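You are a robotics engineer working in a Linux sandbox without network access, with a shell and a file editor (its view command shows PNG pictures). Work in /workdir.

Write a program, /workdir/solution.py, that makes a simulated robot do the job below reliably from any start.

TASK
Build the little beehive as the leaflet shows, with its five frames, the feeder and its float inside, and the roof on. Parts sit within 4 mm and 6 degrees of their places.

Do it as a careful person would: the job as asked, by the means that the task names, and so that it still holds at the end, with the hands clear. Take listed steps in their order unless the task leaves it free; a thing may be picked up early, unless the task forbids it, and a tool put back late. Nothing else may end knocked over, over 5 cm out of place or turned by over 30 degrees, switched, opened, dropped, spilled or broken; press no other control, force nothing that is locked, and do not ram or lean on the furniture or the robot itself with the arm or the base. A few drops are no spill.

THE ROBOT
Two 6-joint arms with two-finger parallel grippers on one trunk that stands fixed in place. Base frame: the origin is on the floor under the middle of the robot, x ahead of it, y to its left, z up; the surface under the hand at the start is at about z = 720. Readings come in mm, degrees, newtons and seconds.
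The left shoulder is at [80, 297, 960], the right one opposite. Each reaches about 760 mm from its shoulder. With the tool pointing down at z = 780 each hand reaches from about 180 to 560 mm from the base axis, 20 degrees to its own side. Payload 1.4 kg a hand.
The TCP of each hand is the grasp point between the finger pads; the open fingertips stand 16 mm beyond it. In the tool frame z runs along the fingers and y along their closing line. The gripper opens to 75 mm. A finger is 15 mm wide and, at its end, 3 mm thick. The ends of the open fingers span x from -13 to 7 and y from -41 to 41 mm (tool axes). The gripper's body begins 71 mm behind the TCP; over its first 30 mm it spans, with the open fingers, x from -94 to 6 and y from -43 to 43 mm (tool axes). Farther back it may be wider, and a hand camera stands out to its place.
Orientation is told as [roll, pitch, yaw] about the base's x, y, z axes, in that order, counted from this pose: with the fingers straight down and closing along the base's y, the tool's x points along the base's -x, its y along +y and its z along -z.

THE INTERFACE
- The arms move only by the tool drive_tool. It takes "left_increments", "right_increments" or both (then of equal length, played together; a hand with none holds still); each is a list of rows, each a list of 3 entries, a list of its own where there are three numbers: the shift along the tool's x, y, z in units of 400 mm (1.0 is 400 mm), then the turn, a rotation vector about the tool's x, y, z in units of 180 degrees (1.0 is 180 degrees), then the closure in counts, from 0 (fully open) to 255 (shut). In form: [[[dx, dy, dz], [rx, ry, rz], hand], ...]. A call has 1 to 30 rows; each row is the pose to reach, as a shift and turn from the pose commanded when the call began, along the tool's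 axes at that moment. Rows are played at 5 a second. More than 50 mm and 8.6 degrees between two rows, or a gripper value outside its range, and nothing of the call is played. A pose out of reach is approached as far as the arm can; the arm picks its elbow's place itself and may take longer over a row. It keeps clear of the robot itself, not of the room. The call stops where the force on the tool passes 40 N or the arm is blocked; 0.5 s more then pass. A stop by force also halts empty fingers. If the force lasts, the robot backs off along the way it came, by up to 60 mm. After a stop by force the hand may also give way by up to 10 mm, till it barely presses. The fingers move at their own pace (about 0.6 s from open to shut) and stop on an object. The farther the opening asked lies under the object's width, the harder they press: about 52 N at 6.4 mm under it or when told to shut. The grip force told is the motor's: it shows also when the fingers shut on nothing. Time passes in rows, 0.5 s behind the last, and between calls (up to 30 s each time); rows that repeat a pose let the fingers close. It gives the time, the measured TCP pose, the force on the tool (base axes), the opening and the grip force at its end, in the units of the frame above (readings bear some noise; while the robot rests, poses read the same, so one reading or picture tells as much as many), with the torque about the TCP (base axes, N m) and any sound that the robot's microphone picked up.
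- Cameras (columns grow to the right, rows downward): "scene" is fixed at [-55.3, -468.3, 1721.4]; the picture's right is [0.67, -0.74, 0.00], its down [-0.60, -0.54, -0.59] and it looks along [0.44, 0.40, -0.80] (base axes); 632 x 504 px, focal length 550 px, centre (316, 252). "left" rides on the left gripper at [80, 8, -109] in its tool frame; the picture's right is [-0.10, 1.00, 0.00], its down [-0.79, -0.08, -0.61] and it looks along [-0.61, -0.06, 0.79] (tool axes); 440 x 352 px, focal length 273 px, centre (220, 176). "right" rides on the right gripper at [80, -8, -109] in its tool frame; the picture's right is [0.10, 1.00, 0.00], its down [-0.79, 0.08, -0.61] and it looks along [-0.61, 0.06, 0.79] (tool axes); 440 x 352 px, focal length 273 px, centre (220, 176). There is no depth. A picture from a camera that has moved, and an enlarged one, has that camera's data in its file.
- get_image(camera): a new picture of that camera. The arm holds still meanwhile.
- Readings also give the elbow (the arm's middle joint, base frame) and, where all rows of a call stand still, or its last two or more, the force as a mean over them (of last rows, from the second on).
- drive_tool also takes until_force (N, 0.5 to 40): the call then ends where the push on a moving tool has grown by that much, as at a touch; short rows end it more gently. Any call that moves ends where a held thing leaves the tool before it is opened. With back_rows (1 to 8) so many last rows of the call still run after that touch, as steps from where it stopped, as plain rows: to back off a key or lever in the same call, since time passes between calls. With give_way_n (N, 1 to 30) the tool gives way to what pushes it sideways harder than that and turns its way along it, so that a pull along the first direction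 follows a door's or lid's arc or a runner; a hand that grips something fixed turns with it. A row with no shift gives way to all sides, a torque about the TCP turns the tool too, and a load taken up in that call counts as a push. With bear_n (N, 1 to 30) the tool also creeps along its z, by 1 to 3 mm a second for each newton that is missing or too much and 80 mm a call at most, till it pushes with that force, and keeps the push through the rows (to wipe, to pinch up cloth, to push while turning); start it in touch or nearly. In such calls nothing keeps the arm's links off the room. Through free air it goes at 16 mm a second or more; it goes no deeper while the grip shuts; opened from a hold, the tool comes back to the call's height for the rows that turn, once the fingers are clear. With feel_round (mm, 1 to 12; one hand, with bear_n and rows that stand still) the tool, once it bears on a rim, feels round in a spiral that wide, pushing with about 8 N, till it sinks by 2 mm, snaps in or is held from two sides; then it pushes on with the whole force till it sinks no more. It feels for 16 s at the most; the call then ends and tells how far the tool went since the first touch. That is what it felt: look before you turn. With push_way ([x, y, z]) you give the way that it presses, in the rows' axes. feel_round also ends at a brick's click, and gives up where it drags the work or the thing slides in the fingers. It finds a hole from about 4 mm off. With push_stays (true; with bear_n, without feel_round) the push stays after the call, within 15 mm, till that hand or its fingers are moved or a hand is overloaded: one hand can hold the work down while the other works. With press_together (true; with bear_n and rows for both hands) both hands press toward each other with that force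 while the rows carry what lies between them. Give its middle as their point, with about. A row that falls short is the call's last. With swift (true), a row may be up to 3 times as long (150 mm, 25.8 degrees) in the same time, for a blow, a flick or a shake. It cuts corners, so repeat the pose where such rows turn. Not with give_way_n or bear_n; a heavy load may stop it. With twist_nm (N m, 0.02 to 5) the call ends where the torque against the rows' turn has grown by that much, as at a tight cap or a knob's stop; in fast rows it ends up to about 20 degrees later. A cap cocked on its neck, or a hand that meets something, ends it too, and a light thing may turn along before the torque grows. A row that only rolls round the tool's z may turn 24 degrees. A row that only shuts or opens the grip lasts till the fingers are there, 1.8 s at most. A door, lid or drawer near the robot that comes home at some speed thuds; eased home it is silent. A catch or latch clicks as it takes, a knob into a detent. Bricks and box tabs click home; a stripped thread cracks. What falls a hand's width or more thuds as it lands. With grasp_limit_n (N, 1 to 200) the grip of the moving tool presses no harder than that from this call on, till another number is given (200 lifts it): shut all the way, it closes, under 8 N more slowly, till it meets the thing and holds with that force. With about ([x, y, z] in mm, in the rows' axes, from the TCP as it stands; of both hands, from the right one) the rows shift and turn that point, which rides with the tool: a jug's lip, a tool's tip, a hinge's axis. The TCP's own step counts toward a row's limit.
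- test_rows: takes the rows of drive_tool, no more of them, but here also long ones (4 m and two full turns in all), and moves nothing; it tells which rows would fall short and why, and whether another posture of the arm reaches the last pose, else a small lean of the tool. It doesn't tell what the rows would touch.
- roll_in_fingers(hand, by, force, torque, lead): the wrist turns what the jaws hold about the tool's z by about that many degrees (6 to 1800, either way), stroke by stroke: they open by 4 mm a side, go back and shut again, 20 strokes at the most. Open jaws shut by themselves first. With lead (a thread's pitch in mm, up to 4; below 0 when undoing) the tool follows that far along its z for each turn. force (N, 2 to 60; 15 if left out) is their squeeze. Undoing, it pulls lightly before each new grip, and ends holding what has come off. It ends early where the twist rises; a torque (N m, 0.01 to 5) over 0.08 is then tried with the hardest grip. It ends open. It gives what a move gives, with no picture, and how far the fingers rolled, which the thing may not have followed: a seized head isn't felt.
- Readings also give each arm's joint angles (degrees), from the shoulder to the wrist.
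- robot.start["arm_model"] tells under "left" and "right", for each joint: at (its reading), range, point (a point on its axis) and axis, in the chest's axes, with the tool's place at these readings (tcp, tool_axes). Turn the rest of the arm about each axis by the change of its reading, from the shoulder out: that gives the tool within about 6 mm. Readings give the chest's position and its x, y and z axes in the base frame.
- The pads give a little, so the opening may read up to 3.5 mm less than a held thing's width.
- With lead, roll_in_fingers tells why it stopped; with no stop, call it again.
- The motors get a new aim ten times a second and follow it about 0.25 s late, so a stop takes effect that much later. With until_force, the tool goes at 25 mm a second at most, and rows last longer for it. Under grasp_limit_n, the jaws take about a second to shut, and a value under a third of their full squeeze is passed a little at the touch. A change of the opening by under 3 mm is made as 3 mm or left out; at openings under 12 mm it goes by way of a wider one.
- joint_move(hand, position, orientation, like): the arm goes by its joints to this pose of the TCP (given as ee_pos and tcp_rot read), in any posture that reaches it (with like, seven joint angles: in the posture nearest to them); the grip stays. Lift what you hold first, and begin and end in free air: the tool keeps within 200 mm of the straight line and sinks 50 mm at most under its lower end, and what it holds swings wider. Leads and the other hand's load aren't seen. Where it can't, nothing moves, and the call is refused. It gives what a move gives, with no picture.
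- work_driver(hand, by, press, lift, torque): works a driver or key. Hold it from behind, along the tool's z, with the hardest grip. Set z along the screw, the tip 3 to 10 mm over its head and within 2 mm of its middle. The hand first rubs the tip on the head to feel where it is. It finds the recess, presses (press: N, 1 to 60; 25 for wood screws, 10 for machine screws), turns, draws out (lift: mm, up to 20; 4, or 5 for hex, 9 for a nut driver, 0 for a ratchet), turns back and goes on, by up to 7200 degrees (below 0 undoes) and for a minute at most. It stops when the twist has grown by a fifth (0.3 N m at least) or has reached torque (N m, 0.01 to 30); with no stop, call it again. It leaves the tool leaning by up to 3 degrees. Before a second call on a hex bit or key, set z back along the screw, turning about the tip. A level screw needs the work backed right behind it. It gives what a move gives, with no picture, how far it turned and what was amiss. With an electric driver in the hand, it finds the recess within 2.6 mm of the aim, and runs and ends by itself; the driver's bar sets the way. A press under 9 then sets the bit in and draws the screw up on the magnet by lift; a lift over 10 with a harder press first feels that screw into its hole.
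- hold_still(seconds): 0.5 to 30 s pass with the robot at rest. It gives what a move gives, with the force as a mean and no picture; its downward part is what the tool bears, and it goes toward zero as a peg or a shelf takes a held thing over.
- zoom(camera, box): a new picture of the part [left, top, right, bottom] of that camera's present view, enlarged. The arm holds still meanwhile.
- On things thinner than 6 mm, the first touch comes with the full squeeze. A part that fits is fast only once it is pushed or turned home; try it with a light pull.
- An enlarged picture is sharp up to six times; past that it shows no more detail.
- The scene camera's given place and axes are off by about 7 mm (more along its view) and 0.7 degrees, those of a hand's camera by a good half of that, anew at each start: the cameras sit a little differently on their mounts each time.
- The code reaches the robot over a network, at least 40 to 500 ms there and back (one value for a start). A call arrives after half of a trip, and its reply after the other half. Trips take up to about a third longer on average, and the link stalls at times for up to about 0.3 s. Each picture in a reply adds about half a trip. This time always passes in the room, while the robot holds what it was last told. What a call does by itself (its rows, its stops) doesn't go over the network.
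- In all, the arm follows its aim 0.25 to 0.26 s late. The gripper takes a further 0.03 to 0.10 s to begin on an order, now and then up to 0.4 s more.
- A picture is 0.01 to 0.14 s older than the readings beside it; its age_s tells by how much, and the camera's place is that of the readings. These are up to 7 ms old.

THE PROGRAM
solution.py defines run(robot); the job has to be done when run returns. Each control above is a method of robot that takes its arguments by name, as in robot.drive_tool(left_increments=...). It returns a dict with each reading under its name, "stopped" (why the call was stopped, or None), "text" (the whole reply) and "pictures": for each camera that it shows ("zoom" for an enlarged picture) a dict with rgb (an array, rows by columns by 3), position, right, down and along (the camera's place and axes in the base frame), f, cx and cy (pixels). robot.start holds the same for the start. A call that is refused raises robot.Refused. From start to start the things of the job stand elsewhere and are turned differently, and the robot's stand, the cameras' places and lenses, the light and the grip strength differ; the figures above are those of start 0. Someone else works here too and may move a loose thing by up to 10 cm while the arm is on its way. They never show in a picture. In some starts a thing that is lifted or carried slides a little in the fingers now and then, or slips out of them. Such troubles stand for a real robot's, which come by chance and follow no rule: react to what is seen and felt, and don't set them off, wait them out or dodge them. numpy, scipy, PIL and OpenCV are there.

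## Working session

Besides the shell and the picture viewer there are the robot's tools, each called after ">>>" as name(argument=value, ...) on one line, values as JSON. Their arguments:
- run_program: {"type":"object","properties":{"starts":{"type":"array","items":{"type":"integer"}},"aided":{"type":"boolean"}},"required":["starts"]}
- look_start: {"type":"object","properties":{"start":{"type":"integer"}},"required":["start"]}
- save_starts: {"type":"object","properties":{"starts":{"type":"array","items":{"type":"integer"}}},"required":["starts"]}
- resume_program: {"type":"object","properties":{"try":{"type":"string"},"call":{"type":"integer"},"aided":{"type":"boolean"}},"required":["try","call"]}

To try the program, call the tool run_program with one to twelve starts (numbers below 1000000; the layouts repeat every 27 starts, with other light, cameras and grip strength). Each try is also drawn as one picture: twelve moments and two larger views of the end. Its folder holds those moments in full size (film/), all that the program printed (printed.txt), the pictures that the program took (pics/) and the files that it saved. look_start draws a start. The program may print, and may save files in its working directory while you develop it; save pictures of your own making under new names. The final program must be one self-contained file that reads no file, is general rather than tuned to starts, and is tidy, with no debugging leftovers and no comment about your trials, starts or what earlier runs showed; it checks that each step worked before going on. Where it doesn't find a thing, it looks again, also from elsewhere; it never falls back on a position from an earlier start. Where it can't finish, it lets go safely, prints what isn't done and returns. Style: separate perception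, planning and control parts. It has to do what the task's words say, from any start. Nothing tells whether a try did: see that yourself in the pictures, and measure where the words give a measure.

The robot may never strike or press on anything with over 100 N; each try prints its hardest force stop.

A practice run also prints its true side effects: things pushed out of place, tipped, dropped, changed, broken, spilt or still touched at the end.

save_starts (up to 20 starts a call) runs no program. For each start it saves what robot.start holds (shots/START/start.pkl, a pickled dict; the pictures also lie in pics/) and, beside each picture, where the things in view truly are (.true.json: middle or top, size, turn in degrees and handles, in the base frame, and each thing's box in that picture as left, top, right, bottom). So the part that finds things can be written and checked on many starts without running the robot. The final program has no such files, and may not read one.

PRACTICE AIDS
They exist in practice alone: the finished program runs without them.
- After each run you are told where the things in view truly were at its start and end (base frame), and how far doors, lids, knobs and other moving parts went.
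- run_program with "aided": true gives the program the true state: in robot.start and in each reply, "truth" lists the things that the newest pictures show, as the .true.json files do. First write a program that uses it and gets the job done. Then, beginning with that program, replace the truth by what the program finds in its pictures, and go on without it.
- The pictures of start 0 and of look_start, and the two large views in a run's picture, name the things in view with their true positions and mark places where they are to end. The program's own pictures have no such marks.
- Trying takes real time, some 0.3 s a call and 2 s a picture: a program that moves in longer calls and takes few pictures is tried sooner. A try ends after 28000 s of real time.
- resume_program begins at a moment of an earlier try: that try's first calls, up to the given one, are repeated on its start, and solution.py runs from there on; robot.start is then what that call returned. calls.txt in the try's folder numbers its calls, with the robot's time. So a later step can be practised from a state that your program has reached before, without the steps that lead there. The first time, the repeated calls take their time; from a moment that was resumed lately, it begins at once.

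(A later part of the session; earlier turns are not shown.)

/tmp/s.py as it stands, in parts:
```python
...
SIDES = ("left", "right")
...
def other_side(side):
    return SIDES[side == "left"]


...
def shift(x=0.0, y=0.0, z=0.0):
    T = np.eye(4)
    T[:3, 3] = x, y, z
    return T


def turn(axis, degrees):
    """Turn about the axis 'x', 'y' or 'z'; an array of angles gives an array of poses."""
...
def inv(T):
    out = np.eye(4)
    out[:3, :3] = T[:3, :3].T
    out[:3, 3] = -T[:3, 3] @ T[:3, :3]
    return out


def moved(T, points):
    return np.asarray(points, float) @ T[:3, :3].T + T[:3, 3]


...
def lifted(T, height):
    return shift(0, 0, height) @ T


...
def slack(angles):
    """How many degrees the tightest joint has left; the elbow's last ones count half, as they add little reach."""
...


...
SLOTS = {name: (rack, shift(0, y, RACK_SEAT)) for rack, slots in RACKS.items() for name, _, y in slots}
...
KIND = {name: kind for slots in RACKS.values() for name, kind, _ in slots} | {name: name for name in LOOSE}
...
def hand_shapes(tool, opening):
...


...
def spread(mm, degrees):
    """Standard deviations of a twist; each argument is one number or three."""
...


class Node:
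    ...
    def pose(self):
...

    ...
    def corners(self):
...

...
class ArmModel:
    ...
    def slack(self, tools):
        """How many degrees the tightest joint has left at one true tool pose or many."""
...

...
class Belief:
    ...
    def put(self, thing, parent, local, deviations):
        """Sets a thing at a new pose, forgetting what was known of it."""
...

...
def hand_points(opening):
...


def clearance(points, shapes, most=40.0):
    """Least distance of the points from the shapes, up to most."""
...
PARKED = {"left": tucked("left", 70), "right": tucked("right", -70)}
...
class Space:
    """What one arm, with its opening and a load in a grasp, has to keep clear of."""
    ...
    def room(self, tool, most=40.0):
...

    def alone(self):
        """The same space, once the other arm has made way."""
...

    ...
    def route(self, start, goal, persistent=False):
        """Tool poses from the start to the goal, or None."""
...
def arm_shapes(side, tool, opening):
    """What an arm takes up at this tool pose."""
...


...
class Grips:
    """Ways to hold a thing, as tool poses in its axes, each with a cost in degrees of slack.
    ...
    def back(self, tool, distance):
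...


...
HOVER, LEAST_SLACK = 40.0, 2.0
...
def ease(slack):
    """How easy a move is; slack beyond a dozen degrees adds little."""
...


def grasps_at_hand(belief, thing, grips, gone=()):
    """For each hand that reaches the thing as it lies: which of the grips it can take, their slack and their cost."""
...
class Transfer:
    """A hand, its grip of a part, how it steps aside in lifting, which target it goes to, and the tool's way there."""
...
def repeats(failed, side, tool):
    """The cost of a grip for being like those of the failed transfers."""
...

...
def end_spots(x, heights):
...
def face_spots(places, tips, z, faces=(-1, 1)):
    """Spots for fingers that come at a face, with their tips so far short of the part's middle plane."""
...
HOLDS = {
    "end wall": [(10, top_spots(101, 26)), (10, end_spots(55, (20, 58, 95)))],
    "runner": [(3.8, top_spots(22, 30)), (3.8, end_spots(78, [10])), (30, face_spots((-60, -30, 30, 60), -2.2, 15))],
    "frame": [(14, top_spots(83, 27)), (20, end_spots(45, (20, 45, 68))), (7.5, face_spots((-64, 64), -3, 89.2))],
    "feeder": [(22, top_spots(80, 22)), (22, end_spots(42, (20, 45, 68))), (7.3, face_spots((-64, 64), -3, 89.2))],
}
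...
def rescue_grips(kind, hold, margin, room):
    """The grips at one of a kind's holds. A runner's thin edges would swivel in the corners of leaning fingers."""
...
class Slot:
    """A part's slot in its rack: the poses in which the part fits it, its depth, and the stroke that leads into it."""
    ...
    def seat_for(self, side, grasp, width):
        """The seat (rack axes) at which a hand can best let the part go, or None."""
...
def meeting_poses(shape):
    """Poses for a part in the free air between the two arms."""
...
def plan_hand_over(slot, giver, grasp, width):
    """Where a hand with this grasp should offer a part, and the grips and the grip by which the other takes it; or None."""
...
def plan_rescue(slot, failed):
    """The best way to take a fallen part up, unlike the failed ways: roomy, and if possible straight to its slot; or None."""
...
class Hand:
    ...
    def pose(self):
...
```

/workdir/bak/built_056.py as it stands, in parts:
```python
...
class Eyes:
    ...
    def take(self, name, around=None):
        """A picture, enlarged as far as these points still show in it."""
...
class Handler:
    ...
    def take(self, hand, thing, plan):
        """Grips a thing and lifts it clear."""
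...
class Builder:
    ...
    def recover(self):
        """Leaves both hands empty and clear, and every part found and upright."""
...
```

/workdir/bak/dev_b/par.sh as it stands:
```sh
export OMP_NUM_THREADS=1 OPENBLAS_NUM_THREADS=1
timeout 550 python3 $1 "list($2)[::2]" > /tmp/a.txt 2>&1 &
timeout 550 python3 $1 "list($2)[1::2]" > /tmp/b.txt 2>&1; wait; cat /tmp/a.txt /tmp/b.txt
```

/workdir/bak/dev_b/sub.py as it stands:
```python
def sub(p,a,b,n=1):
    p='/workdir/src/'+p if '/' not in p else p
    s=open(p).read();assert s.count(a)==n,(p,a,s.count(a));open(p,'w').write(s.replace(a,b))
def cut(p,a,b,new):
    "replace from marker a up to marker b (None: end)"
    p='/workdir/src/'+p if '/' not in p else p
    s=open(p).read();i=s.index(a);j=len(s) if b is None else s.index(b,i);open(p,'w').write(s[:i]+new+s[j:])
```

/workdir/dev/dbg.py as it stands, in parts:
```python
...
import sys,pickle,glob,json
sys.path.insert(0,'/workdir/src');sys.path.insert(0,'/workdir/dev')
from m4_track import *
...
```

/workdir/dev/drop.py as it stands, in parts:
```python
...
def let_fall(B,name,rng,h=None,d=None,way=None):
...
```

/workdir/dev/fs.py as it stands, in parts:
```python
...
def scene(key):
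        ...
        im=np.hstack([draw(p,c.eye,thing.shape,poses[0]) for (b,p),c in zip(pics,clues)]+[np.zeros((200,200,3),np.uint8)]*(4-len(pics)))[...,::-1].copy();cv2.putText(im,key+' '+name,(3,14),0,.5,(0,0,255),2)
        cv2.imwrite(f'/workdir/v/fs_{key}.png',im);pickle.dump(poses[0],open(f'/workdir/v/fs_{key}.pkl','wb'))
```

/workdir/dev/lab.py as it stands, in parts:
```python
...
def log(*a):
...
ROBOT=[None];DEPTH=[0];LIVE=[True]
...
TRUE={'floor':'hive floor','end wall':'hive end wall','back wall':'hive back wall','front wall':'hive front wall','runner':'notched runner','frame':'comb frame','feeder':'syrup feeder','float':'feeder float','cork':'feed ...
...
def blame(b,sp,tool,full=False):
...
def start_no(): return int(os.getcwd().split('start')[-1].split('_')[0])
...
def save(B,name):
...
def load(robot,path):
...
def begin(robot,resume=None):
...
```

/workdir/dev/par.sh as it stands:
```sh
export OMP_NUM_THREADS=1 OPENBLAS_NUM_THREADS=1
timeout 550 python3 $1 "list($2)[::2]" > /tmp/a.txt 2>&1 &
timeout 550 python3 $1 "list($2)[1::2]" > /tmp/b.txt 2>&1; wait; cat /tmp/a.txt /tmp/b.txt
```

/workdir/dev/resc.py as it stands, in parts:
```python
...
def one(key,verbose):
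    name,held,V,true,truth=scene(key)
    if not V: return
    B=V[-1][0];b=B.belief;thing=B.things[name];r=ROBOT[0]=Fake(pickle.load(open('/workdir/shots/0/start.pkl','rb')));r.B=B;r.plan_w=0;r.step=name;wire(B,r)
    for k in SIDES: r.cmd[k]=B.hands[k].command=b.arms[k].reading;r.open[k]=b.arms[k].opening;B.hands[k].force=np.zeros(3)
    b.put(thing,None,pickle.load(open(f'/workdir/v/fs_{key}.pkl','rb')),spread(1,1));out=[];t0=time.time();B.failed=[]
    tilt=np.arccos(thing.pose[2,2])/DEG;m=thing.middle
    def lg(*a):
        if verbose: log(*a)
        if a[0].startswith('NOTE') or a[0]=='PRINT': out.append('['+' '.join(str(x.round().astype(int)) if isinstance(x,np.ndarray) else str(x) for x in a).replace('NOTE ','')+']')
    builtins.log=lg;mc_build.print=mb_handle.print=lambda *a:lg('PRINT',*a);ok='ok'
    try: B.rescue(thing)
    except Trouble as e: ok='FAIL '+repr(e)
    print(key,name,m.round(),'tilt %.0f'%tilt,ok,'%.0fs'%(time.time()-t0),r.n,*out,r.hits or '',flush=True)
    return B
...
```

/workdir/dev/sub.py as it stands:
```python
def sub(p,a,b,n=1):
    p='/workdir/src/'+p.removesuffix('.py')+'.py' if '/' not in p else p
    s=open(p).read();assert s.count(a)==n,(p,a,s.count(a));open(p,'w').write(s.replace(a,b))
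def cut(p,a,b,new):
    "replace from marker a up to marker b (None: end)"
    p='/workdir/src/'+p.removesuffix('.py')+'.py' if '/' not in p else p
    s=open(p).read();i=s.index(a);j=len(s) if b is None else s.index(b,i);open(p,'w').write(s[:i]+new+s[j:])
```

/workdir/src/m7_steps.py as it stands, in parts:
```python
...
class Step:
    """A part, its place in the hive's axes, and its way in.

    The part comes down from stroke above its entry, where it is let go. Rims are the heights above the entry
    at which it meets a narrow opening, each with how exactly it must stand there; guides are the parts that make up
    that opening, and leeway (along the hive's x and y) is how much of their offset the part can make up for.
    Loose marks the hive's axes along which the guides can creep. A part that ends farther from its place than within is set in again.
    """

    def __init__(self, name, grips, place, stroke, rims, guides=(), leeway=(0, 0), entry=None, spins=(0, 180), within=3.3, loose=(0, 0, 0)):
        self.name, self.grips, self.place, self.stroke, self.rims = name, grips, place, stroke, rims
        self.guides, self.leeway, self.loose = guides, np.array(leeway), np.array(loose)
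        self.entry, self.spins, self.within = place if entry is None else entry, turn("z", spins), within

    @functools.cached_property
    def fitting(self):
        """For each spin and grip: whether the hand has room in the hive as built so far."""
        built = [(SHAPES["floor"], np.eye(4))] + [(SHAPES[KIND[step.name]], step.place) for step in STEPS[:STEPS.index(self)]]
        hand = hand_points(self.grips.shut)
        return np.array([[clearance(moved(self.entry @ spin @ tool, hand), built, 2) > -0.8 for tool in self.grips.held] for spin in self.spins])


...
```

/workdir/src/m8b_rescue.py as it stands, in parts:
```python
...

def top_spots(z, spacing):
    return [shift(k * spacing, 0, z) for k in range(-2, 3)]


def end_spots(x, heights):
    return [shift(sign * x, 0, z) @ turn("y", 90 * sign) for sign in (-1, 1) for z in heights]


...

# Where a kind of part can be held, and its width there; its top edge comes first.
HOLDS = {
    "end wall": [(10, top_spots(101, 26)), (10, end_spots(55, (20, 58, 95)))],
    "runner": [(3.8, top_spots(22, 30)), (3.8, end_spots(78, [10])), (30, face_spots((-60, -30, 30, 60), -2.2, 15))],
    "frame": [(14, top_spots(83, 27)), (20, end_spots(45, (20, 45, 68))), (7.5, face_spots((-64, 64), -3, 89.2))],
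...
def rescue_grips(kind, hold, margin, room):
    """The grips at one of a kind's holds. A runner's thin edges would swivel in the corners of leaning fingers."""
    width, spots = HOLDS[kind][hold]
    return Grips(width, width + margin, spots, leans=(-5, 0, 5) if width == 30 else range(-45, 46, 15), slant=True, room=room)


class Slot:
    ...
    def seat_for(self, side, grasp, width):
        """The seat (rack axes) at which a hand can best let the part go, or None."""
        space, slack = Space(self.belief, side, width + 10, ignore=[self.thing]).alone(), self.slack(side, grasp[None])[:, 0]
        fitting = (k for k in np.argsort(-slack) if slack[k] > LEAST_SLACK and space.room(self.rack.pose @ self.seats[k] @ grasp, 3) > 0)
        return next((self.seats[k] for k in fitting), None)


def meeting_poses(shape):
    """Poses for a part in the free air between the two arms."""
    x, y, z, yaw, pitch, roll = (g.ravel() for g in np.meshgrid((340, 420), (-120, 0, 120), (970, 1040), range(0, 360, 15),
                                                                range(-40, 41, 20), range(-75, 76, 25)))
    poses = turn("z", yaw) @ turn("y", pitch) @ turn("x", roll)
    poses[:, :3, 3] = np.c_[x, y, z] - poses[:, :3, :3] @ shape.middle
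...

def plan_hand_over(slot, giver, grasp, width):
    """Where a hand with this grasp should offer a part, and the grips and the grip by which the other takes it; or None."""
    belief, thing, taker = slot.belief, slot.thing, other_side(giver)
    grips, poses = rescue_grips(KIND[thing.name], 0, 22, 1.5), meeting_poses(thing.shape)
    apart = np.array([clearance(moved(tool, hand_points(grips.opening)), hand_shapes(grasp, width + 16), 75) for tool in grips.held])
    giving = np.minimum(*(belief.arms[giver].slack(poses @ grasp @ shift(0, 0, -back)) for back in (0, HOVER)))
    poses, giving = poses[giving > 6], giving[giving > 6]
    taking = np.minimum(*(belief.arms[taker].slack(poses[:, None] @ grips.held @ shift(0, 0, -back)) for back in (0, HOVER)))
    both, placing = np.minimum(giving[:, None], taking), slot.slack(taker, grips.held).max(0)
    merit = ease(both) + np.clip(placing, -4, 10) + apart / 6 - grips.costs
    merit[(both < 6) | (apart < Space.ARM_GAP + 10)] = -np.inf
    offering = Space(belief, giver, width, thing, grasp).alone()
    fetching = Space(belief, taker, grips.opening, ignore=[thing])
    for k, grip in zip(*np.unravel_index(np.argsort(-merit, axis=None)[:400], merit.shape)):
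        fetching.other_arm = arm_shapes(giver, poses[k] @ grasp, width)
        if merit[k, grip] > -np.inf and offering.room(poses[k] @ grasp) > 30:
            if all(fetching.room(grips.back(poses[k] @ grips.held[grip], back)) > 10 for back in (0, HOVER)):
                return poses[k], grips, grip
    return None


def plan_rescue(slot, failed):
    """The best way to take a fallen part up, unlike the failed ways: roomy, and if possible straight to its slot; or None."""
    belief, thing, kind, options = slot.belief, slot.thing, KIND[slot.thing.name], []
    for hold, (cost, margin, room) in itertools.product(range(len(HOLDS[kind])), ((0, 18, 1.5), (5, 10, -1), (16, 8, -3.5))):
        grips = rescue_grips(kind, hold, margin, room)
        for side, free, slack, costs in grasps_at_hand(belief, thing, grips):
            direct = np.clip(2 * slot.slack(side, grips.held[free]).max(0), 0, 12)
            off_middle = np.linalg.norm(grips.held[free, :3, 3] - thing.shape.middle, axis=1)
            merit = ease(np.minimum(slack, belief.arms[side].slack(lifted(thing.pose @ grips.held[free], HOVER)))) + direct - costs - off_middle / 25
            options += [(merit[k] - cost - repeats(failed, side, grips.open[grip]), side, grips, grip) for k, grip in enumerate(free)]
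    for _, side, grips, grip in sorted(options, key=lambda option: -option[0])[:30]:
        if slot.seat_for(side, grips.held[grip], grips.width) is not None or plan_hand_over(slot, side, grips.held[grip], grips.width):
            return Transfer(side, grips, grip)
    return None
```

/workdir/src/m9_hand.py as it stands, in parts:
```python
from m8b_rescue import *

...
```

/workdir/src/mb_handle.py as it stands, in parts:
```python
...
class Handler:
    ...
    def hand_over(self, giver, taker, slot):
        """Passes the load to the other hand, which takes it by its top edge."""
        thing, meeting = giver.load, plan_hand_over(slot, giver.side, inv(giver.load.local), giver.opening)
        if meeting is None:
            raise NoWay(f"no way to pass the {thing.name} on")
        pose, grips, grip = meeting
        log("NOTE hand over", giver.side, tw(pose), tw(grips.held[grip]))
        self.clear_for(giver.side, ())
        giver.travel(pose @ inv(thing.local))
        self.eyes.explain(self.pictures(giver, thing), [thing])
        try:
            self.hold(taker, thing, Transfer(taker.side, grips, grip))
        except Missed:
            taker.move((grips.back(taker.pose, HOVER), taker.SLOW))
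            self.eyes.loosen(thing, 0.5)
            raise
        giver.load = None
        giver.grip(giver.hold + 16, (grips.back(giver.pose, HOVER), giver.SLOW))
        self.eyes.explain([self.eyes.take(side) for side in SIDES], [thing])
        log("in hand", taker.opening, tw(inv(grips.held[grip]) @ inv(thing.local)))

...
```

View /workdir/v/a.png

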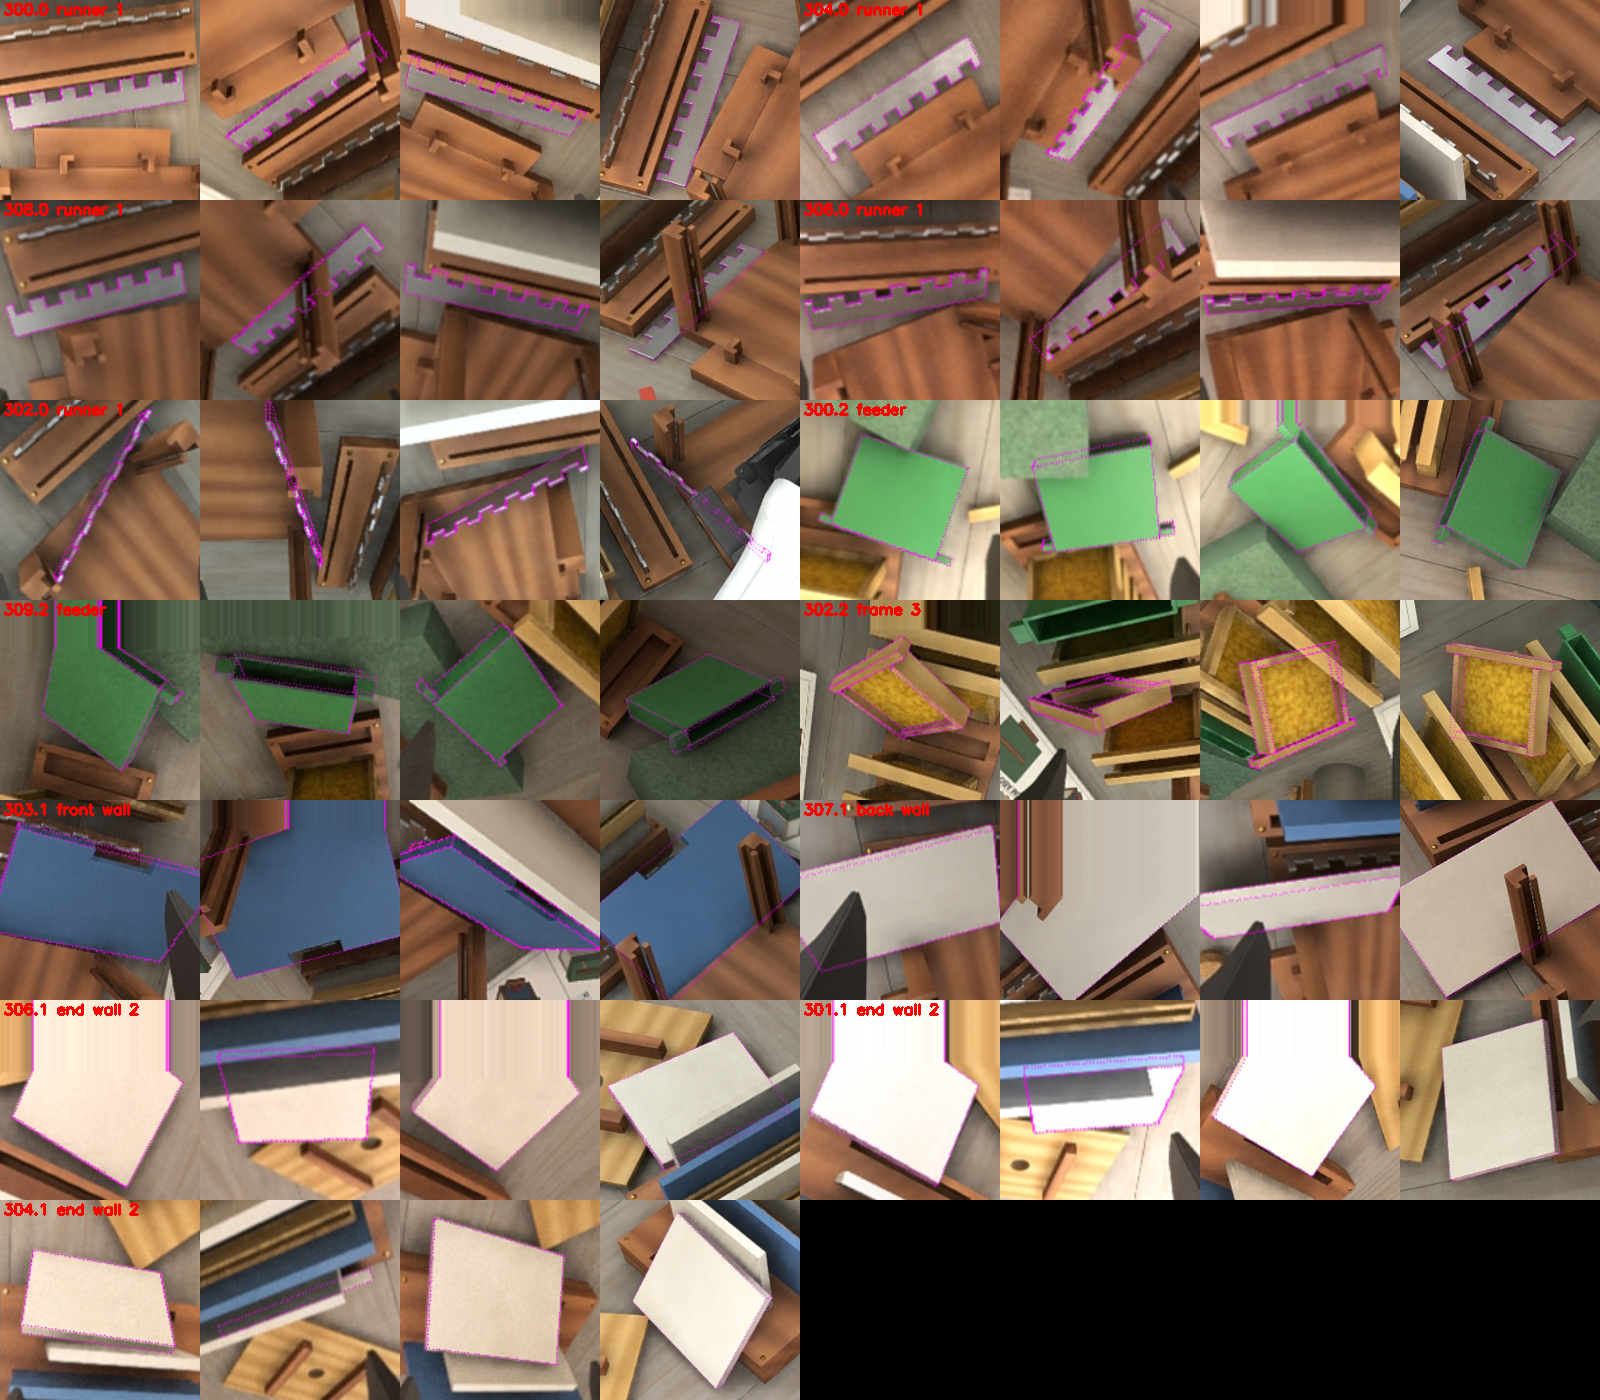

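```bash
cd /workdir/dev; cat > /tmp/d1.py <<'EOF'
import sys;sys.path.insert(0,'/workdir/dev')
from fake import *
from fs import scene
from collections import Counter
LIVE[0]=False
for key in sys.argv[1:]:
    name,held,V,true,truth=scene(key);B=V[-1][0];b=B.belief;thing=B.things[name]
    b.put(thing,None,pickle.load(open(f'/workdir/v/fs_{key}.pkl','rb')),spread(1,1));kind=KIND[name]
    print(key,name,'z range',thing.corners[:,2].min().round(1),thing.corners[:,2].max().round(1))
    for hold in range(len(HOLDS[kind])):
        g=rescue_grips(kind,hold,8,-3.5)
        for side in SIDES:
            arm=b.arms[side];tools=thing.pose@g.open;sl=np.minimum(arm.slack(tools),arm.slack(g.back(tools,HOVER)))
            sp=Space(b,side,g.opening).alone();ok=np.nonzero(sl>2)[0]
            R=[(min(sp.room(g.back(tools[k],d),3) for d in (0,20,40)),k) for k in ok];R.sort(reverse=True)
            print('  hold',hold,side,'reach',len(ok),'of',len(sl),'max slack %.0f'%sl.max(),[(round(r,1),blame(b,sp,tools[k],True),round(sl[k])) for r,k in R[:2]])
EOF
OMP_NUM_THREADS=1 python3 /tmp/d1.py 300.0 304.0 308.0 302.0 303.1 307.1 306.1 301.1 304.1
```

```text
300.0 runner 1 z range 719.5 723.8
  hold 0 left reach 1 of 70 max slack 6 [(np.float64(-56.2), 'table/link -56.2 at [  66.  -55. -138.]', 6)]
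  hold 0 right reach 0 of 70 max slack -58 []
  hold 1 left reach 0 of 28 max slack -8 []
  hold 1 right reach 4 of 28 max slack 16 [(np.float64(-41.8), 'table/hand -41.8 at [  9. -44. -62.]', 5), (np.float64(-42.2), 'table/link -42.2 at [ -34.  -45. -110.]', 16)]
  hold 2 left reach 12 of 48 max slack 47 [(np.float64(-8.0), 'backdrop/hand -8.0 at [-150.  -18. -130.]', 27), (np.float64(-8.1), 'runner rack/hand -8.1 at [ 6. 25.  6.]', 33)]
  hold 2 right reach 0 of 48 max slack -6 []
304.0 runner 1 z range 719.7 724.0
  hold 0 left reach 0 of 70 max slack -15 []
  hold 0 right reach 12 of 70 max slack 14 [(np.float64(-42.0), 'table/link -42.0 at [-100.  -46. -176.]', 14), (np.float64(-42.0), 'table/link -42.0 at [-100.  -45. -158.]', 2)]
  hold 1 left reach 0 of 28 max slack -9 []
  hold 1 right reach 1 of 28 max slack 7 [(np.float64(-44.8), 'table/link -44.5 at [  72.   46. -153.]', 7)]
  hold 2 left reach 9 of 48 max slack 36 [(np.float64(-6.3), 'floor/hand -6.3 at [ -4. -24.   9.]', 11), (np.float64(-6.4), 'floor/hand -6.4 at [ -4. -24.   9.]', 19)]
  hold 2 right reach 0 of 48 max slack -5 []
308.0 runner 1 z range 719.4 723.7
  hold 0 left reach 0 of 70 max slack -3 []
  hold 0 right reach 0 of 70 max slack -62 []
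  hold 1 left reach 0 of 28 max slack -1 []
  hold 1 right reach 4 of 28 max slack 16 [(np.float64(-43.0), 'table/link -43.0 at [ -37.  -45. -110.]', 10), (np.float64(-43.0), 'table/link -43.0 at [ -21.   45. -114.]', 4)]
  hold 2 left reach 12 of 48 max slack 43 [(np.float64(-4.8), 'floor/hand -4.8 at [-60. -38. -59.]', 22), (np.float64(-4.8), 'floor/hand -4.8 at [-83. -38. -45.]', 17)]
  hold 2 right reach 0 of 48 max slack -6 []
302.0 runner 1 z range 734.1 764.5
  hold 0 left reach 46 of 70 max slack 49 [(3, 'runner 1/hand 4.0 at [-3. -6.  9.]', 49), (np.float64(-2.9), 'floor/hand -2.9 at [-83. -16. -45.]', 47)]
  hold 0 right reach 17 of 70 max slack 38 [(3, 'runner 1/hand 4.0 at [-3. -6.  9.]', 18), (np.float64(-2.9), 'floor/hand -2.9 at [-83. -16. -45.]', 21)]
  hold 1 left reach 4 of 28 max slack 22 [(np.float64(-35.2), 'platform/hand -29.7 at [  38.  -10. -136.]', 22), (np.float64(-35.3), 'platform/hand -30.7 at [ -80.  -36. -182.]', 22)]
  hold 1 right reach 3 of 28 max slack 28 [(np.float64(-35.4), 'platform/hand -29.7 at [  38.  -10. -136.]', 28), (np.float64(-35.5), 'platform/hand -31.4 at [  -8.   36. -137.]', 21)]
  hold 2 left reach 0 of 48 max slack -37 []
  hold 2 right reach 5 of 48 max slack 10 [(np.float64(-20.0), 'backdrop/hand -20.0 at [-150.    0. -130.]', 6), (np.float64(-20.1), 'backdrop/hand -20.1 at [-150.    0. -130.]', 3)]
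303.1 front wall z range 707.9 782.9
  hold 0 left reach 0 of 70 max slack -48 []
  hold 0 right reach 0 of 70 max slack -6 []
  hold 1 left reach 4 of 56 max slack 21 [(np.float64(-10.8), 'platform/link -10.8 at [  26.  -44. -209.]', 15), (np.float64(-11.3), 'end wall 1/hand -4.7 at [ -98.   18. -130.]', 21)]
  hold 1 right reach 0 of 56 max slack -6 []
  hold 2 left reach 0 of 56 max slack -57 []
  hold 2 right reach 0 of 56 max slack -96 []
307.1 back wall z range 708.5 789.5
  hold 0 left reach 0 of 70 max slack -54 []
  hold 0 right reach 0 of 70 max slack -9 []
  hold 1 left reach 0 of 56 max slack -19 []
  hold 1 right reach 3 of 56 max slack 8 [(np.float64(-34.2), 'platform/link -31.3 at [-102.  -30. -199.]', 5), (np.float64(-41.4), 'table/hand -39.3 at [ 102.   24. -138.]', 8)]
  hold 2 left reach 0 of 56 max slack -37 []
  hold 2 right reach 0 of 56 max slack -42 []
306.1 end wall 2 z range 720.5 745.7
  hold 0 left reach 0 of 70 max slack 1 []
  hold 0 right reach 0 of 70 max slack -6 []
  hold 1 left reach 6 of 84 max slack 17 [(np.float64(-21.5), 'table/hand -21.5 at [  9.  44. -62.]', 17), (np.float64(-23.4), 'table/link -23.4 at [ -38.   53. -118.]', 6)]
  hold 1 right reach 0 of 84 max slack -6 []
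301.1 end wall 2 z range 730.2 770.1
  hold 0 left reach 0 of 70 max slack -66 []
  hold 0 right reach 0 of 70 max slack -77 []
  hold 1 left reach 0 of 84 max slack -11 []
  hold 1 right reach 0 of 84 max slack -6 []
304.1 end wall 2 z range 719.3 821.9
  hold 0 left reach 0 of 70 max slack -53 []
  hold 0 right reach 0 of 70 max slack -91 []
  hold 1 left reach 3 of 84 max slack 8 [(np.float64(-4.1), 'front wall/hand -4.1 at [-49. -21. -36.]', 8), (np.float64(-4.5), 'front wall/hand -4.5 at [-60. -38. -45.]', 7)]
  hold 1 right reach 0 of 84 max slack -6 []
```

```bash
cd /workdir/dev; cat > /tmp/d2.py <<'EOF'
import sys;sys.path.insert(0,'/workdir/dev')
from resc import *
for key in sys.argv[1:]:
    B=one(key,False);b=B.belief;hand=next(h for h in B.hands.values() if h.load) if any(h.load for h in B.hands.values()) else None
    if hand is None: continue
    thing=hand.load;slot=Slot(b,thing);g=inv(thing.local);print('rack',slot.rack.pose[:3,3],hand.side,tw(g))
    print('slack',slot.slack(hand.side,g[None]))
    sp=Space(b,hand.side,hand.opening+10,ignore=[thing]).alone()
    for s in slot.seats: print(blame(b,sp,slot.rack.pose@s@g,True))
    G=rescue_grips(KIND[thing.name],0,22,1.5)
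    for side in SIDES:
        sl=slot.slack(side,G.held).max(0);print(side,[(tuple(tw(G.held[k]).round().astype(int).tolist()),round(sl[k]),slot.seat_for(side,G.held[k],G.width) is not None) for k in np.argsort(-sl)[:40:4]])
EOF
OMP_NUM_THREADS=1 python3 /tmp/d2.py 309.2 302.2 | cut -c1-700
```

```text
309.2 feeder [ 458. -297.  759.] tilt 57 FAIL NoWay('no way to pass the feeder on') 1s 16 [rescue feeder left 7.3 25.3 [ -75    8   89  -42  101 -101]] [hand over left [ 446   37 1029   67  -36  -12] [ 44   0  96   0 180   0]] 
rack [452.16 -22.27 720.12] right [  43.82    0.     95.93   -0.   -179.98   -0.  ]
slack [[ 14.5 ]
 [-48.07]]
backdrop/hand -9.3 at [-150.    0. -130.]
frame 5/hand 9.8 at [ -4. -21.   9.]
left [((-55, 0, 91, 166, 0, 69), -2, False), ((-52, 0, 94, 0, 150, 0), -6, False), ((-36, 0, 94, 174, 0, -47), -6, False), ((-11, 0, 91, 0, -135, 0), -6, False), ((-22, 0, 96, 180, 0, 0), -6, False), ((-33, 0, 91, 0, 135, 0), -6, False), ((11, 0, 91, 0, -135, 0), -6, False), ((4, 0, 95, 0, -165, 0), -6, False), ((14, 0, 94, 0, 150, 0), -6, False), ((-8, 0, 94, 174, 0, 47), -6, False)]
right [((-30, 0, 94, 0, 150, 0), 49, True), ((8, 0, 94, 174, 0, -47), 46, True), ((-52, 0, 94, 0, 150, 0), 43, True), ((11, 0, 91, 0, 135, 0), 42, True), ((26, 0, 95, 178, 0, -23), 40, True), ((-4, 0, 95, 0, 165, 0), 36, True), ((-44, 0, 96, 0, 180, 0), 33, True), ((-40, 0, 95, 178, 0, -23), 29, True), ((55, 0, 91, 166, 0, -69), 27, True), ((-22, 0, 96, 180, 0, 0), 20, True)]
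302.2 frame 3 [ 435. -277.  797.] tilt 50 FAIL NoWay('no way to put the frame 3 back') 2s 40 [rescue frame 3 right 20 38 [-56   0  56   0 135   0]] [hand over right [ 455    0 1010  -39  -39   84] [ 65   0  94 166   0 -69]] [hand over left [ 455    0 1010  -39  -39   84] [-65   0  94   0 135   0]] [hand over right [451 -18 940 -45 -26  56] [  62    0   97    0 -150    0]] [hand over left [451 -18 940 -45 -26  56] [-65   0  94   0 135   0]] 
rack [ 396.84 -168.88  720.06] right [-65.37  -0.    94.19   0.   135.02  -0.  ]
slack [[  9.99]
 [-57.06]]
platform/hand 7.2 at [ 102.  -24. -138.]
backdrop/hand -23.3 at [  68.  -24. -103.]
left [((-43, 0, 94, 0, -135, 0), -6, False), ((-58, 0, 98, 0, 165, 0), -6, False), ((-62, 0, 97, 174, 0, 47), -6, False), ((-46, 0, 97, 174, 0, -47), -6, False), ((-23, 0, 98, 0, -165, 0), -6, False), ((-38, 0, 94, 0, 135, 0), -6, False), ((-27, 0, 99, 180, 0, 0), -6, False), ((11, 0, 94, 0, -135, 0), -6, False), ((-4, 0, 98, 0, 165, 0), -6, False), ((-8, 0, 97, 174, 0, 47), -6, False)]
right [((-46, 0, 97, 174, 0, -47), 48, True), ((4, 0, 98, 178, 0, -23), 46, True), ((-54, 0, 99, 0, 180, 0), 43, True), ((58, 0, 98, 178, 0, -23), 41, True), ((50, 0, 98, 0, 165, 0), 39, True), ((0, 0, 99, 0, 180, 0), 37, True), ((-27, 0, 99, 180, 0, 0), 33, True), ((-54, 0, 99, 180, 0, 0), 28, False), ((-50, 0, 98, 0, -165, 0), 26, True), ((23, 0, 98, 178, 0, 23), 23, True)]
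```

```bash
cd /workdir; cat > /tmp/e2.py <<'EOF'
import sys;sys.path.insert(0,'/workdir/dev')
from sub import *
f='m8b_rescue'
sub(f,"""    both, placing = np.minimum(giving[:, None], taking), slot.slack(taker, grips.held).max(0)
    merit = ease(both) + np.clip(placing, -4, 10) + apart / 6 - grips.costs
""","""    both = np.minimum(giving[:, None], taking)
    merit = ease(both) + slot.merits(taker, grips.held, grips.width) + apart / 6 - grips.costs
""")
sub(f,"""        return next((self.seats[k] for k in fitting), None)
""","""        return next((self.seats[k] for k in fitting), None)

    def merits(self, side, grasps, width):
        \"\"\"What each grasp is worth, in degrees of slack, for leading straight to the slot.\"\"\"
        slacks = self.slack(side, grasps).max(0)
        return np.array([8 + min(slack, 10) if slack > LEAST_SLACK and self.seat_for(side, grasp, width) is not None else 0
                         for slack, grasp in zip(slacks, grasps)])
""")
cut(f,"def plan_rescue",None,'''def plan_rescue(slot, failed):
    """The best way to take a fallen part up, unlike the failed ways: roomy, and if possible straight to its slot; or None."""
    belief, thing, kind, options = slot.belief, slot.thing, KIND[slot.thing.name], []
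    for hold, (cost, margin, room) in itertools.product(range(len(HOLDS[kind])), ((0, 18, 1.5), (5, 10, -1), (16, 8, -3.5))):
        grips = rescue_grips(kind, hold, margin, room)
        for side, free, slack, costs in grasps_at_hand(belief, thing, grips):
            slack = np.minimum(slack, belief.arms[side].slack(lifted(thing.pose @ grips.held[free], HOVER)))
            off_middle = np.linalg.norm(grips.held[free, :3, 3] - thing.shape.middle, axis=1)
            merit = ease(slack) + 0.7 * slot.merits(side, grips.held[free], grips.width) - costs - off_middle / 25
            options += [(merit[k] - cost - repeats(failed, side, grips.open[grip]), side, grips, grip) for k, grip in enumerate(free)]
    for _, side, grips, grip in sorted(options, key=lambda option: -option[0])[:40]:
        grasp = grips.held[grip]
        if Space(belief, side, grips.opening).alone().route(PARKED[side], grips.back(thing.pose @ grasp, HOVER)):
            if slot.seat_for(side, grasp, grips.width) is not None or plan_hand_over(slot, side, grasp, grips.width):
                return Transfer(side, grips, grip)
    return None
''')
sub(f,"face_spots((-60, -30, 30, 60), -2.2, 15)","face_spots(range(-60, 61, 30), -2.2, 15)")
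sub(f,"""    return Grips(width, width + margin, spots, leans=(-5, 0, 5) if width == 30 else range(-45, 46, 15), slant=True, room=room)""",
"""    by_edges = kind == "runner" and width == 30
    leans = range(-18, 19, 6) if by_edges else range(-45, 46, 15)
    return Grips(width, width + margin, spots, leans=leans, slant=True, shallow=by_edges, room=room)""")
EOF
python3 /tmp/e2.py; cd dev; bash par.sh resc.py KEYS 2>&1 | cut -c1-330 | grep -v "ok 1s 1[46]"
```

```text
300.0 runner 1 [425. 294. 722.] tilt 91 FAIL Lost('no way to take up the runner 1 as it lies') 0s 0 
300.2 feeder [ 389. -255.  745.] tilt 72 FAIL NoWay('no way to put the feeder back') 3s 38 [rescue feeder right 7.3 25.3 [ 64 -13  89   0 127 127]] [hand over right [ 336 -144 1000  -31   -9  -48] [-55   0  91   0 135   0]] [hand over left [ 456 -130 1012   24  -52  -74] [  55    0   91    0 -135    0]] [hand over right [ 456 -1
302.1 back wall [344. 187. 765.] tilt 63 ok 3s 15 [rescue back wall left 10 28 [ 72   0 115   0 150   0]] 
303.1 front wall [441. 353. 745.] tilt 118 FAIL Lost('no way to take up the front wall as it lies') 0s 0 
304.0 runner 1 [464. 117. 722.] tilt 90 FAIL Lost('no way to take up the runner 1 as it lies') 0s 0 
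306.1 end wall 2 [479. 617. 733.] tilt 94 FAIL Lost('no way to take up the end wall 2 as it lies') 0s 0 
307.1 back wall [443. 211. 749.] tilt 116 FAIL Lost('no way to take up the back wall as it lies') 0s 0 
308.0 runner 1 [446. 237. 722.] tilt 90 FAIL Lost('no way to take up the runner 1 as it lies') 0s 0 
309.2 feeder [ 458. -297.  759.] tilt 57 FAIL NoWay('no way to pass the feeder on') 1s 14 [rescue feeder right 7.3 25.3 [ -75    8   89  -42  101 -101]] [hand over right [335 -33 938 -39  28  51] [ 44   0  96   0 180   0]] 
301.1 end wall 2 [383. 587. 750.] tilt 105 FAIL Lost('no way to take up the end wall 2 as it lies') 0s 0 
302.0 runner 1 [314. 127. 749.] tilt 0 FAIL Lost('no way to take up the runner 1 as it lies') 5s 0 
303.2 feeder [ 327. -215.  743.] tilt 76 ok 2s 22 [rescue feeder right 7.3 25.3 [-64  13  89  90   0   0]] [hand over right [ 336 -144 1000  -11   38  127] [ 55   0  91 166   0 -69]] 
304.1 end wall 2 [453. 392. 771.] tilt 140 FAIL Lost('no way to take up the end wall 2 as it lies') 0s 0 
306.0 runner 1 [466. 293. 733.] tilt 65 FAIL Lost('no way to take up the runner 1 as it lies') 2s 0 
307.2 frame 1 [515. -80. 783.] tilt 26 ok 2s 14 [rescue frame 1 right 14 32 [-62   0  97   0 150   0]] 
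```

```bash
cd /workdir/dev; cat > /tmp/d3.py <<'EOF'
import sys;sys.path.insert(0,'/workdir/dev')
from fake import *
from fs import scene
LIVE[0]=False
for key in sys.argv[1:]:
    name,held,V,true,truth=scene(key);B=V[-1][0];b=B.belief;thing=B.things[name]
    b.put(thing,None,pickle.load(open(f'/workdir/v/fs_{key}.pkl','rb')),spread(1,1));kind=KIND[name];slot=Slot(b,thing)
    G=rescue_grips(kind,0,22,1.5)
    print(key,'rack',slot.rack.pose[:3,3].round())
    for side in SIDES:
        m=slot.merits(side,G.held,G.width);print(side,(m>0).sum(),'of',len(m))
    for hold in range(len(HOLDS[kind])):
        grips=rescue_grips(kind,hold,18,1.5)
        for side,free,slack,costs in grasps_at_hand(b,thing,grips):
            for k in free[:8]:
                g=grips.held[k];apart=np.array([clearance(moved(tool,hand_points(G.opening)),hand_shapes(g,grips.width+16),75) for tool in G.held])
                m=slot.merits(other_side(side),G.held,G.width);p=plan_hand_over(slot,side,g,grips.width)
                print(' hold',hold,side,tw(g).round(),'apart ok',(apart>52).sum(),'and placing',((apart>52)&(m>0)).sum(),'best apart placing %.0f'%(apart[m>0].max() if m.any() else -1),p and (tw(G.held[p[2]]).round(),m[p[2]]))
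EOF
OMP_NUM_THREADS=1 python3 /tmp/d3.py 309.2 300.2 303.2| cut -c1-300
```

```text
309.2 rack [452. -22. 720.]
left 0 of 70
right 42 of 70
 hold 2 left [ -75.    8.   89.  -42.  101. -101.] apart ok 17 and placing 7 best apart placing 75 (array([ 22.,   0.,  96.,   0., 180.,   0.]), np.float64(18.0))
 hold 2 right [ -75.    8.   89.  -42.  101. -101.] apart ok 17 and placing 0 best apart placing -1 (array([ 44.,   0.,  96.,   0., 180.,   0.]), np.int64(0))
300.2 rack [452. -21. 720.]
left 0 of 70
right 42 of 70
 hold 2 right [ 64. -13.  89.   0. 127. 127.] apart ok 14 and placing 0 best apart placing -1 (array([-55.,   0.,  91.,   0., 135.,   0.]), np.int64(0))
303.2 rack [402.  28. 720.]
left 20 of 70
right 42 of 70
 hold 2 right [-64.  13.  89.  90.  -0.   0.] apart ok 14 and placing 7 best apart placing 75 (array([ 55.,  -0.,  91., 166.,  -0., -69.]), np.float64(18.0))
```

```bash
cd /workdir; cat > /tmp/e3.py <<'EOF'
import sys;sys.path.insert(0,'/workdir/dev')
from sub import *
f='m8b_rescue'
cut(f,"def top_spots","def end_spots",'''def edge_spots(z, spacing, roll=0):
    return [shift(k * spacing, 0, z) @ turn("x", roll) for k in range(-2, 3)]


''')
cut(f,"# Where a kind of part can be held","@functools.cache",'''# Where a kind of part can be held, and its width there: its top edge, its bottom edge, its ends, and what juts from a face.
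HOLDS = {
    "end wall": [(10, edge_spots(101, 26)), (10, edge_spots(14, 26, 180)), (10, end_spots(55, (20, 58, 95)))],
    "runner": [(3.8, edge_spots(22, 30)), (3.8, edge_spots(10, 35, 180)), (3.8, end_spots(78, [10])),
               (30, face_spots(range(-60, 61, 30), -2.2, 15))],
    "frame": [(14, edge_spots(83, 27)), (14, edge_spots(9, 15, 180)), (20, end_spots(45, (20, 45, 68))), (7.5, face_spots((-64, 64), -3, 89.2))],
    "feeder": [(22, edge_spots(80, 22)), (22, edge_spots(13, 22, 180)), (22, end_spots(42, (20, 45, 68))), (7.3, face_spots((-64, 64), -3, 89.2))],
}
HOLDS["back wall"] = HOLDS["front wall"] = [(10, edge_spots(101, 40)), (10, edge_spots(14, 11, 180)), (10, end_spots(85, (20, 48))),
                                            (20, face_spots((-75, -40, 40, 75), 7.5, 77.9, [-1]))]


''')
cut(f,"def plan_hand_over","def plan_rescue",'''def plan_meeting(slot, giver, grasp, width, grips, merits):
    """Where a hand with this grasp should offer a part, and by which of these grips, with their merits, the other takes it; or None."""
    belief, thing, taker, poses = slot.belief, slot.thing, other_side(giver), meeting_poses(slot.thing.shape)
    apart = np.array([clearance(moved(tool, hand_points(grips.opening)), hand_shapes(grasp, width + 16), 75) for tool in grips.held])
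    giving = np.minimum(*(belief.arms[giver].slack(poses @ grasp @ shift(0, 0, -back)) for back in (0, HOVER)))
    poses, giving = poses[giving > 6], giving[giving > 6]
    taking = np.minimum(*(belief.arms[taker].slack(poses[:, None] @ grips.held @ shift(0, 0, -back)) for back in (0, HOVER)))
    both = np.minimum(giving[:, None], taking)
    merit = ease(both) + merits + apart / 6 - grips.costs
    merit[(both < 6) | (apart < Space.ARM_GAP + 10) | (merits <= 0)] = -np.inf
    offering = Space(belief, giver, width, thing, grasp).alone()
    fetching = Space(belief, taker, grips.opening, ignore=[thing])
    for k, grip in zip(*np.unravel_index(np.argsort(-merit, axis=None)[:400], merit.shape)):
        fetching.other_arm = arm_shapes(giver, poses[k] @ grasp, width)
        if merit[k, grip] > -np.inf and offering.room(poses[k] @ grasp) > 30:
            if all(fetching.room(grips.back(poses[k] @ grips.held[grip], back)) > 10 for back in (0, HOVER)):
                return poses[k], grips, grip
    return None


def plan_hand_over(slot, giver, grasp, width):
    """A meeting at which the other hand gets a grip that leads to the slot, or else one that leaves the part's top edge free; or None."""
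    top, *others = (rescue_grips(KIND[slot.thing.name], hold, 22, 1.5) for hold in range(3))
    choices = [(top, slot.merits(other_side(giver), top.held, top.width))] + [(grips, np.ones(len(grips.held))) for grips in others]
    return next(filter(None, (plan_meeting(slot, giver, grasp, width, *choice) for choice in choices)), None)


''')
sub(f,"""    for hold, (cost, margin, room) in""","""    top = rescue_grips(kind, 0, 22, 1.5)
    relay = {side: 5 * slot.merits(other_side(side), top.held, top.width).any() for side in SIDES}
    for hold, (cost, margin, room) in""")
sub(f,"0.7 * slot.merits(side, grips.held[free], grips.width) - costs","np.maximum(slot.merits(side, grips.held[free], grips.width), relay[side]) - costs")
sub('mb_handle','"""Passes the load to the other hand, which takes it by its top edge."""','"""Passes the load to the other hand."""')
EOF
python3 /tmp/e3.py; cd dev; bash par.sh resc.py KEYS 2>&1 | cut -c1-430 | grep -v "ok [12]s 1[46]"
```

```text
300.0 runner 1 [425. 294. 722.] tilt 91 FAIL Lost('no way to take up the runner 1 as it lies') 1s 0 
300.2 feeder [ 389. -255.  745.] tilt 72 ok 4s 31 [rescue feeder right 7.3 25.3 [ 64 -13  89   0 127 127]] [hand over right [ 380 -121  947  -23   57  -37] [-33   0   2   0  45   0]] [hand over left [432 -81 947  61  17 -58] [ 40   0  95   0 165   0]] 
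302.1 back wall [344. 187. 765.] tilt 63 ok 3s 15 [rescue back wall left 10 28 [ 72   0 115   0 150   0]] 
303.1 front wall [441. 353. 745.] tilt 118 FAIL Lost('no way to take up the front wall as it lies') 0s 0 
304.0 runner 1 [464. 117. 722.] tilt 90 FAIL Lost('no way to take up the runner 1 as it lies') 0s 0 
306.1 end wall 2 [479. 617. 733.] tilt 94 FAIL Lost('no way to take up the end wall 2 as it lies') 0s 0 
307.1 back wall [443. 211. 749.] tilt 116 FAIL Lost('no way to take up the back wall as it lies') 0s 0 
308.0 runner 1 [446. 237. 722.] tilt 90 FAIL Lost('no way to take up the runner 1 as it lies') 1s 0 
309.2 feeder [ 458. -297.  759.] tilt 57 ok 3s 31 [rescue feeder right 7.3 25.3 [ -75    8   89  -42  101 -101]] [hand over right [ 383  -94 1029   77   24   63] [  11    0    2   69    0 -166]] [hand over left [ 432  -81 1017   19  -68  103] [-40   0  95 178   0 -23]] 
301.1 end wall 2 [383. 587. 750.] tilt 105 FAIL Lost('no way to take up the end wall 2 as it lies') 0s 0 
302.0 runner 1 [314. 127. 749.] tilt 0 ok 4s 32 [rescue runner 1 left 3.8 21.8 [-60   0  38   0 180   0]] [hand over left [ 425  -14 1037  -17  -91  -97] [  81    0   -1   69    0 -166]] [hand over right [ 424  107 1033  -19  -68 -103] [-56   0  37 178   0 -23]] 
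303.2 feeder [ 327. -215.  743.] tilt 76 ok 2s 22 [rescue feeder right 7.3 25.3 [-64  13  89  90   0   0]] [hand over right [ 336 -144 1000  -11   38  127] [ 55   0  91 166   0 -69]] 
304.1 end wall 2 [453. 392. 771.] tilt 140 FAIL Lost('no way to take up the end wall 2 as it lies') 0s 0 
306.0 runner 1 [466. 293. 733.] tilt 65 ok 4s 31 [rescue runner 1 left 30 38 [60 14 15 90  0  0]] [hand over left [409 111 967   7  85  73] [-78   0  -4   0  30   0]] [hand over right [ 341  -15 1037  -77   25   39] [ 60   0  38 180   0   0]] {('table/hand', 'runner 1', 'hold', 'grasp', 'reach'): -3}
```

```bash
cd /workdir; cat >> dev/drop.py <<'EOF'
def seat_error(B,name):
    "true distance of the part from its slot, by the newest pictures"
    thing=B.things[name];rack,local=SLOTS[name];want=moved(B.things[rack].pose@local,thing.shape.middle);ROBOT[0].truth=[]
    B.eyes.take('scene');T=[u for u in ROBOT[0].truth if u['name']==TRUE.get(KIND[name],name)]
    if not T: return 'unseen'
    u=min(T,key=lambda u:np.linalg.norm(u['centre']-want));return np.r_[u['centre']-want,u['tilt']]
def mend(B):
    B.failed=[]
    for attempt in range(5):
        try: B.recover();return True
        except Lost as e: log('PRINT lost',e);return False
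        except Trouble as e: log('PRINT',e)
    return False
def practise(robot,jobs,resume=None):
    B=begin(robot,resume);n=start_no();rng=np.random.default_rng(n)
    for name,h,d,way in jobs:
        try:
            if name is not None: let_fall(B,name,rng,h,d,way);save(B,'fallen '+name)
            else: name=next(h.load.name for h in B.hands.values() if h.load)
            ok=mend(B);log('RESULT',name,ok,seat_error(B,name));print(ROBOT[0].n,name,ok,seat_error(B,name))
        except Exception: ok=False;log(traceback.format_exc());print('crash')
        if not ok:
            if any(h.load for h in B.hands.values()): break
            for t in map(B.things.get,SLOTS):
                if t.parent is None or t.lost: B.belief.put(t,B.floor,shift(0,0,-600),spread(0,0))
EOF
cat > solution.py <<'EOF'
import sys
sys.path[:0]=['/workdir/dev','/workdir/src']
def run(robot):
    from drop import practise,start_no
    jobs={310:[('feeder',90,90,(-.5,-1)),('frame 1',70,60,(0,1)),('end wall 1',40,6,(0,1))],
          311:[('frame 1',90,100,(-1,1)),('feeder',90,100,(-1,-.3)),('runner 2',60,90,(-1,0))]}[start_no()]
    practise(robot,jobs)
EOF
cat dev/sol_main.py
```

```text
import sys; sys.path.insert(0,'/workdir/dev')
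from lab import *
def run(robot): main(robot)
```

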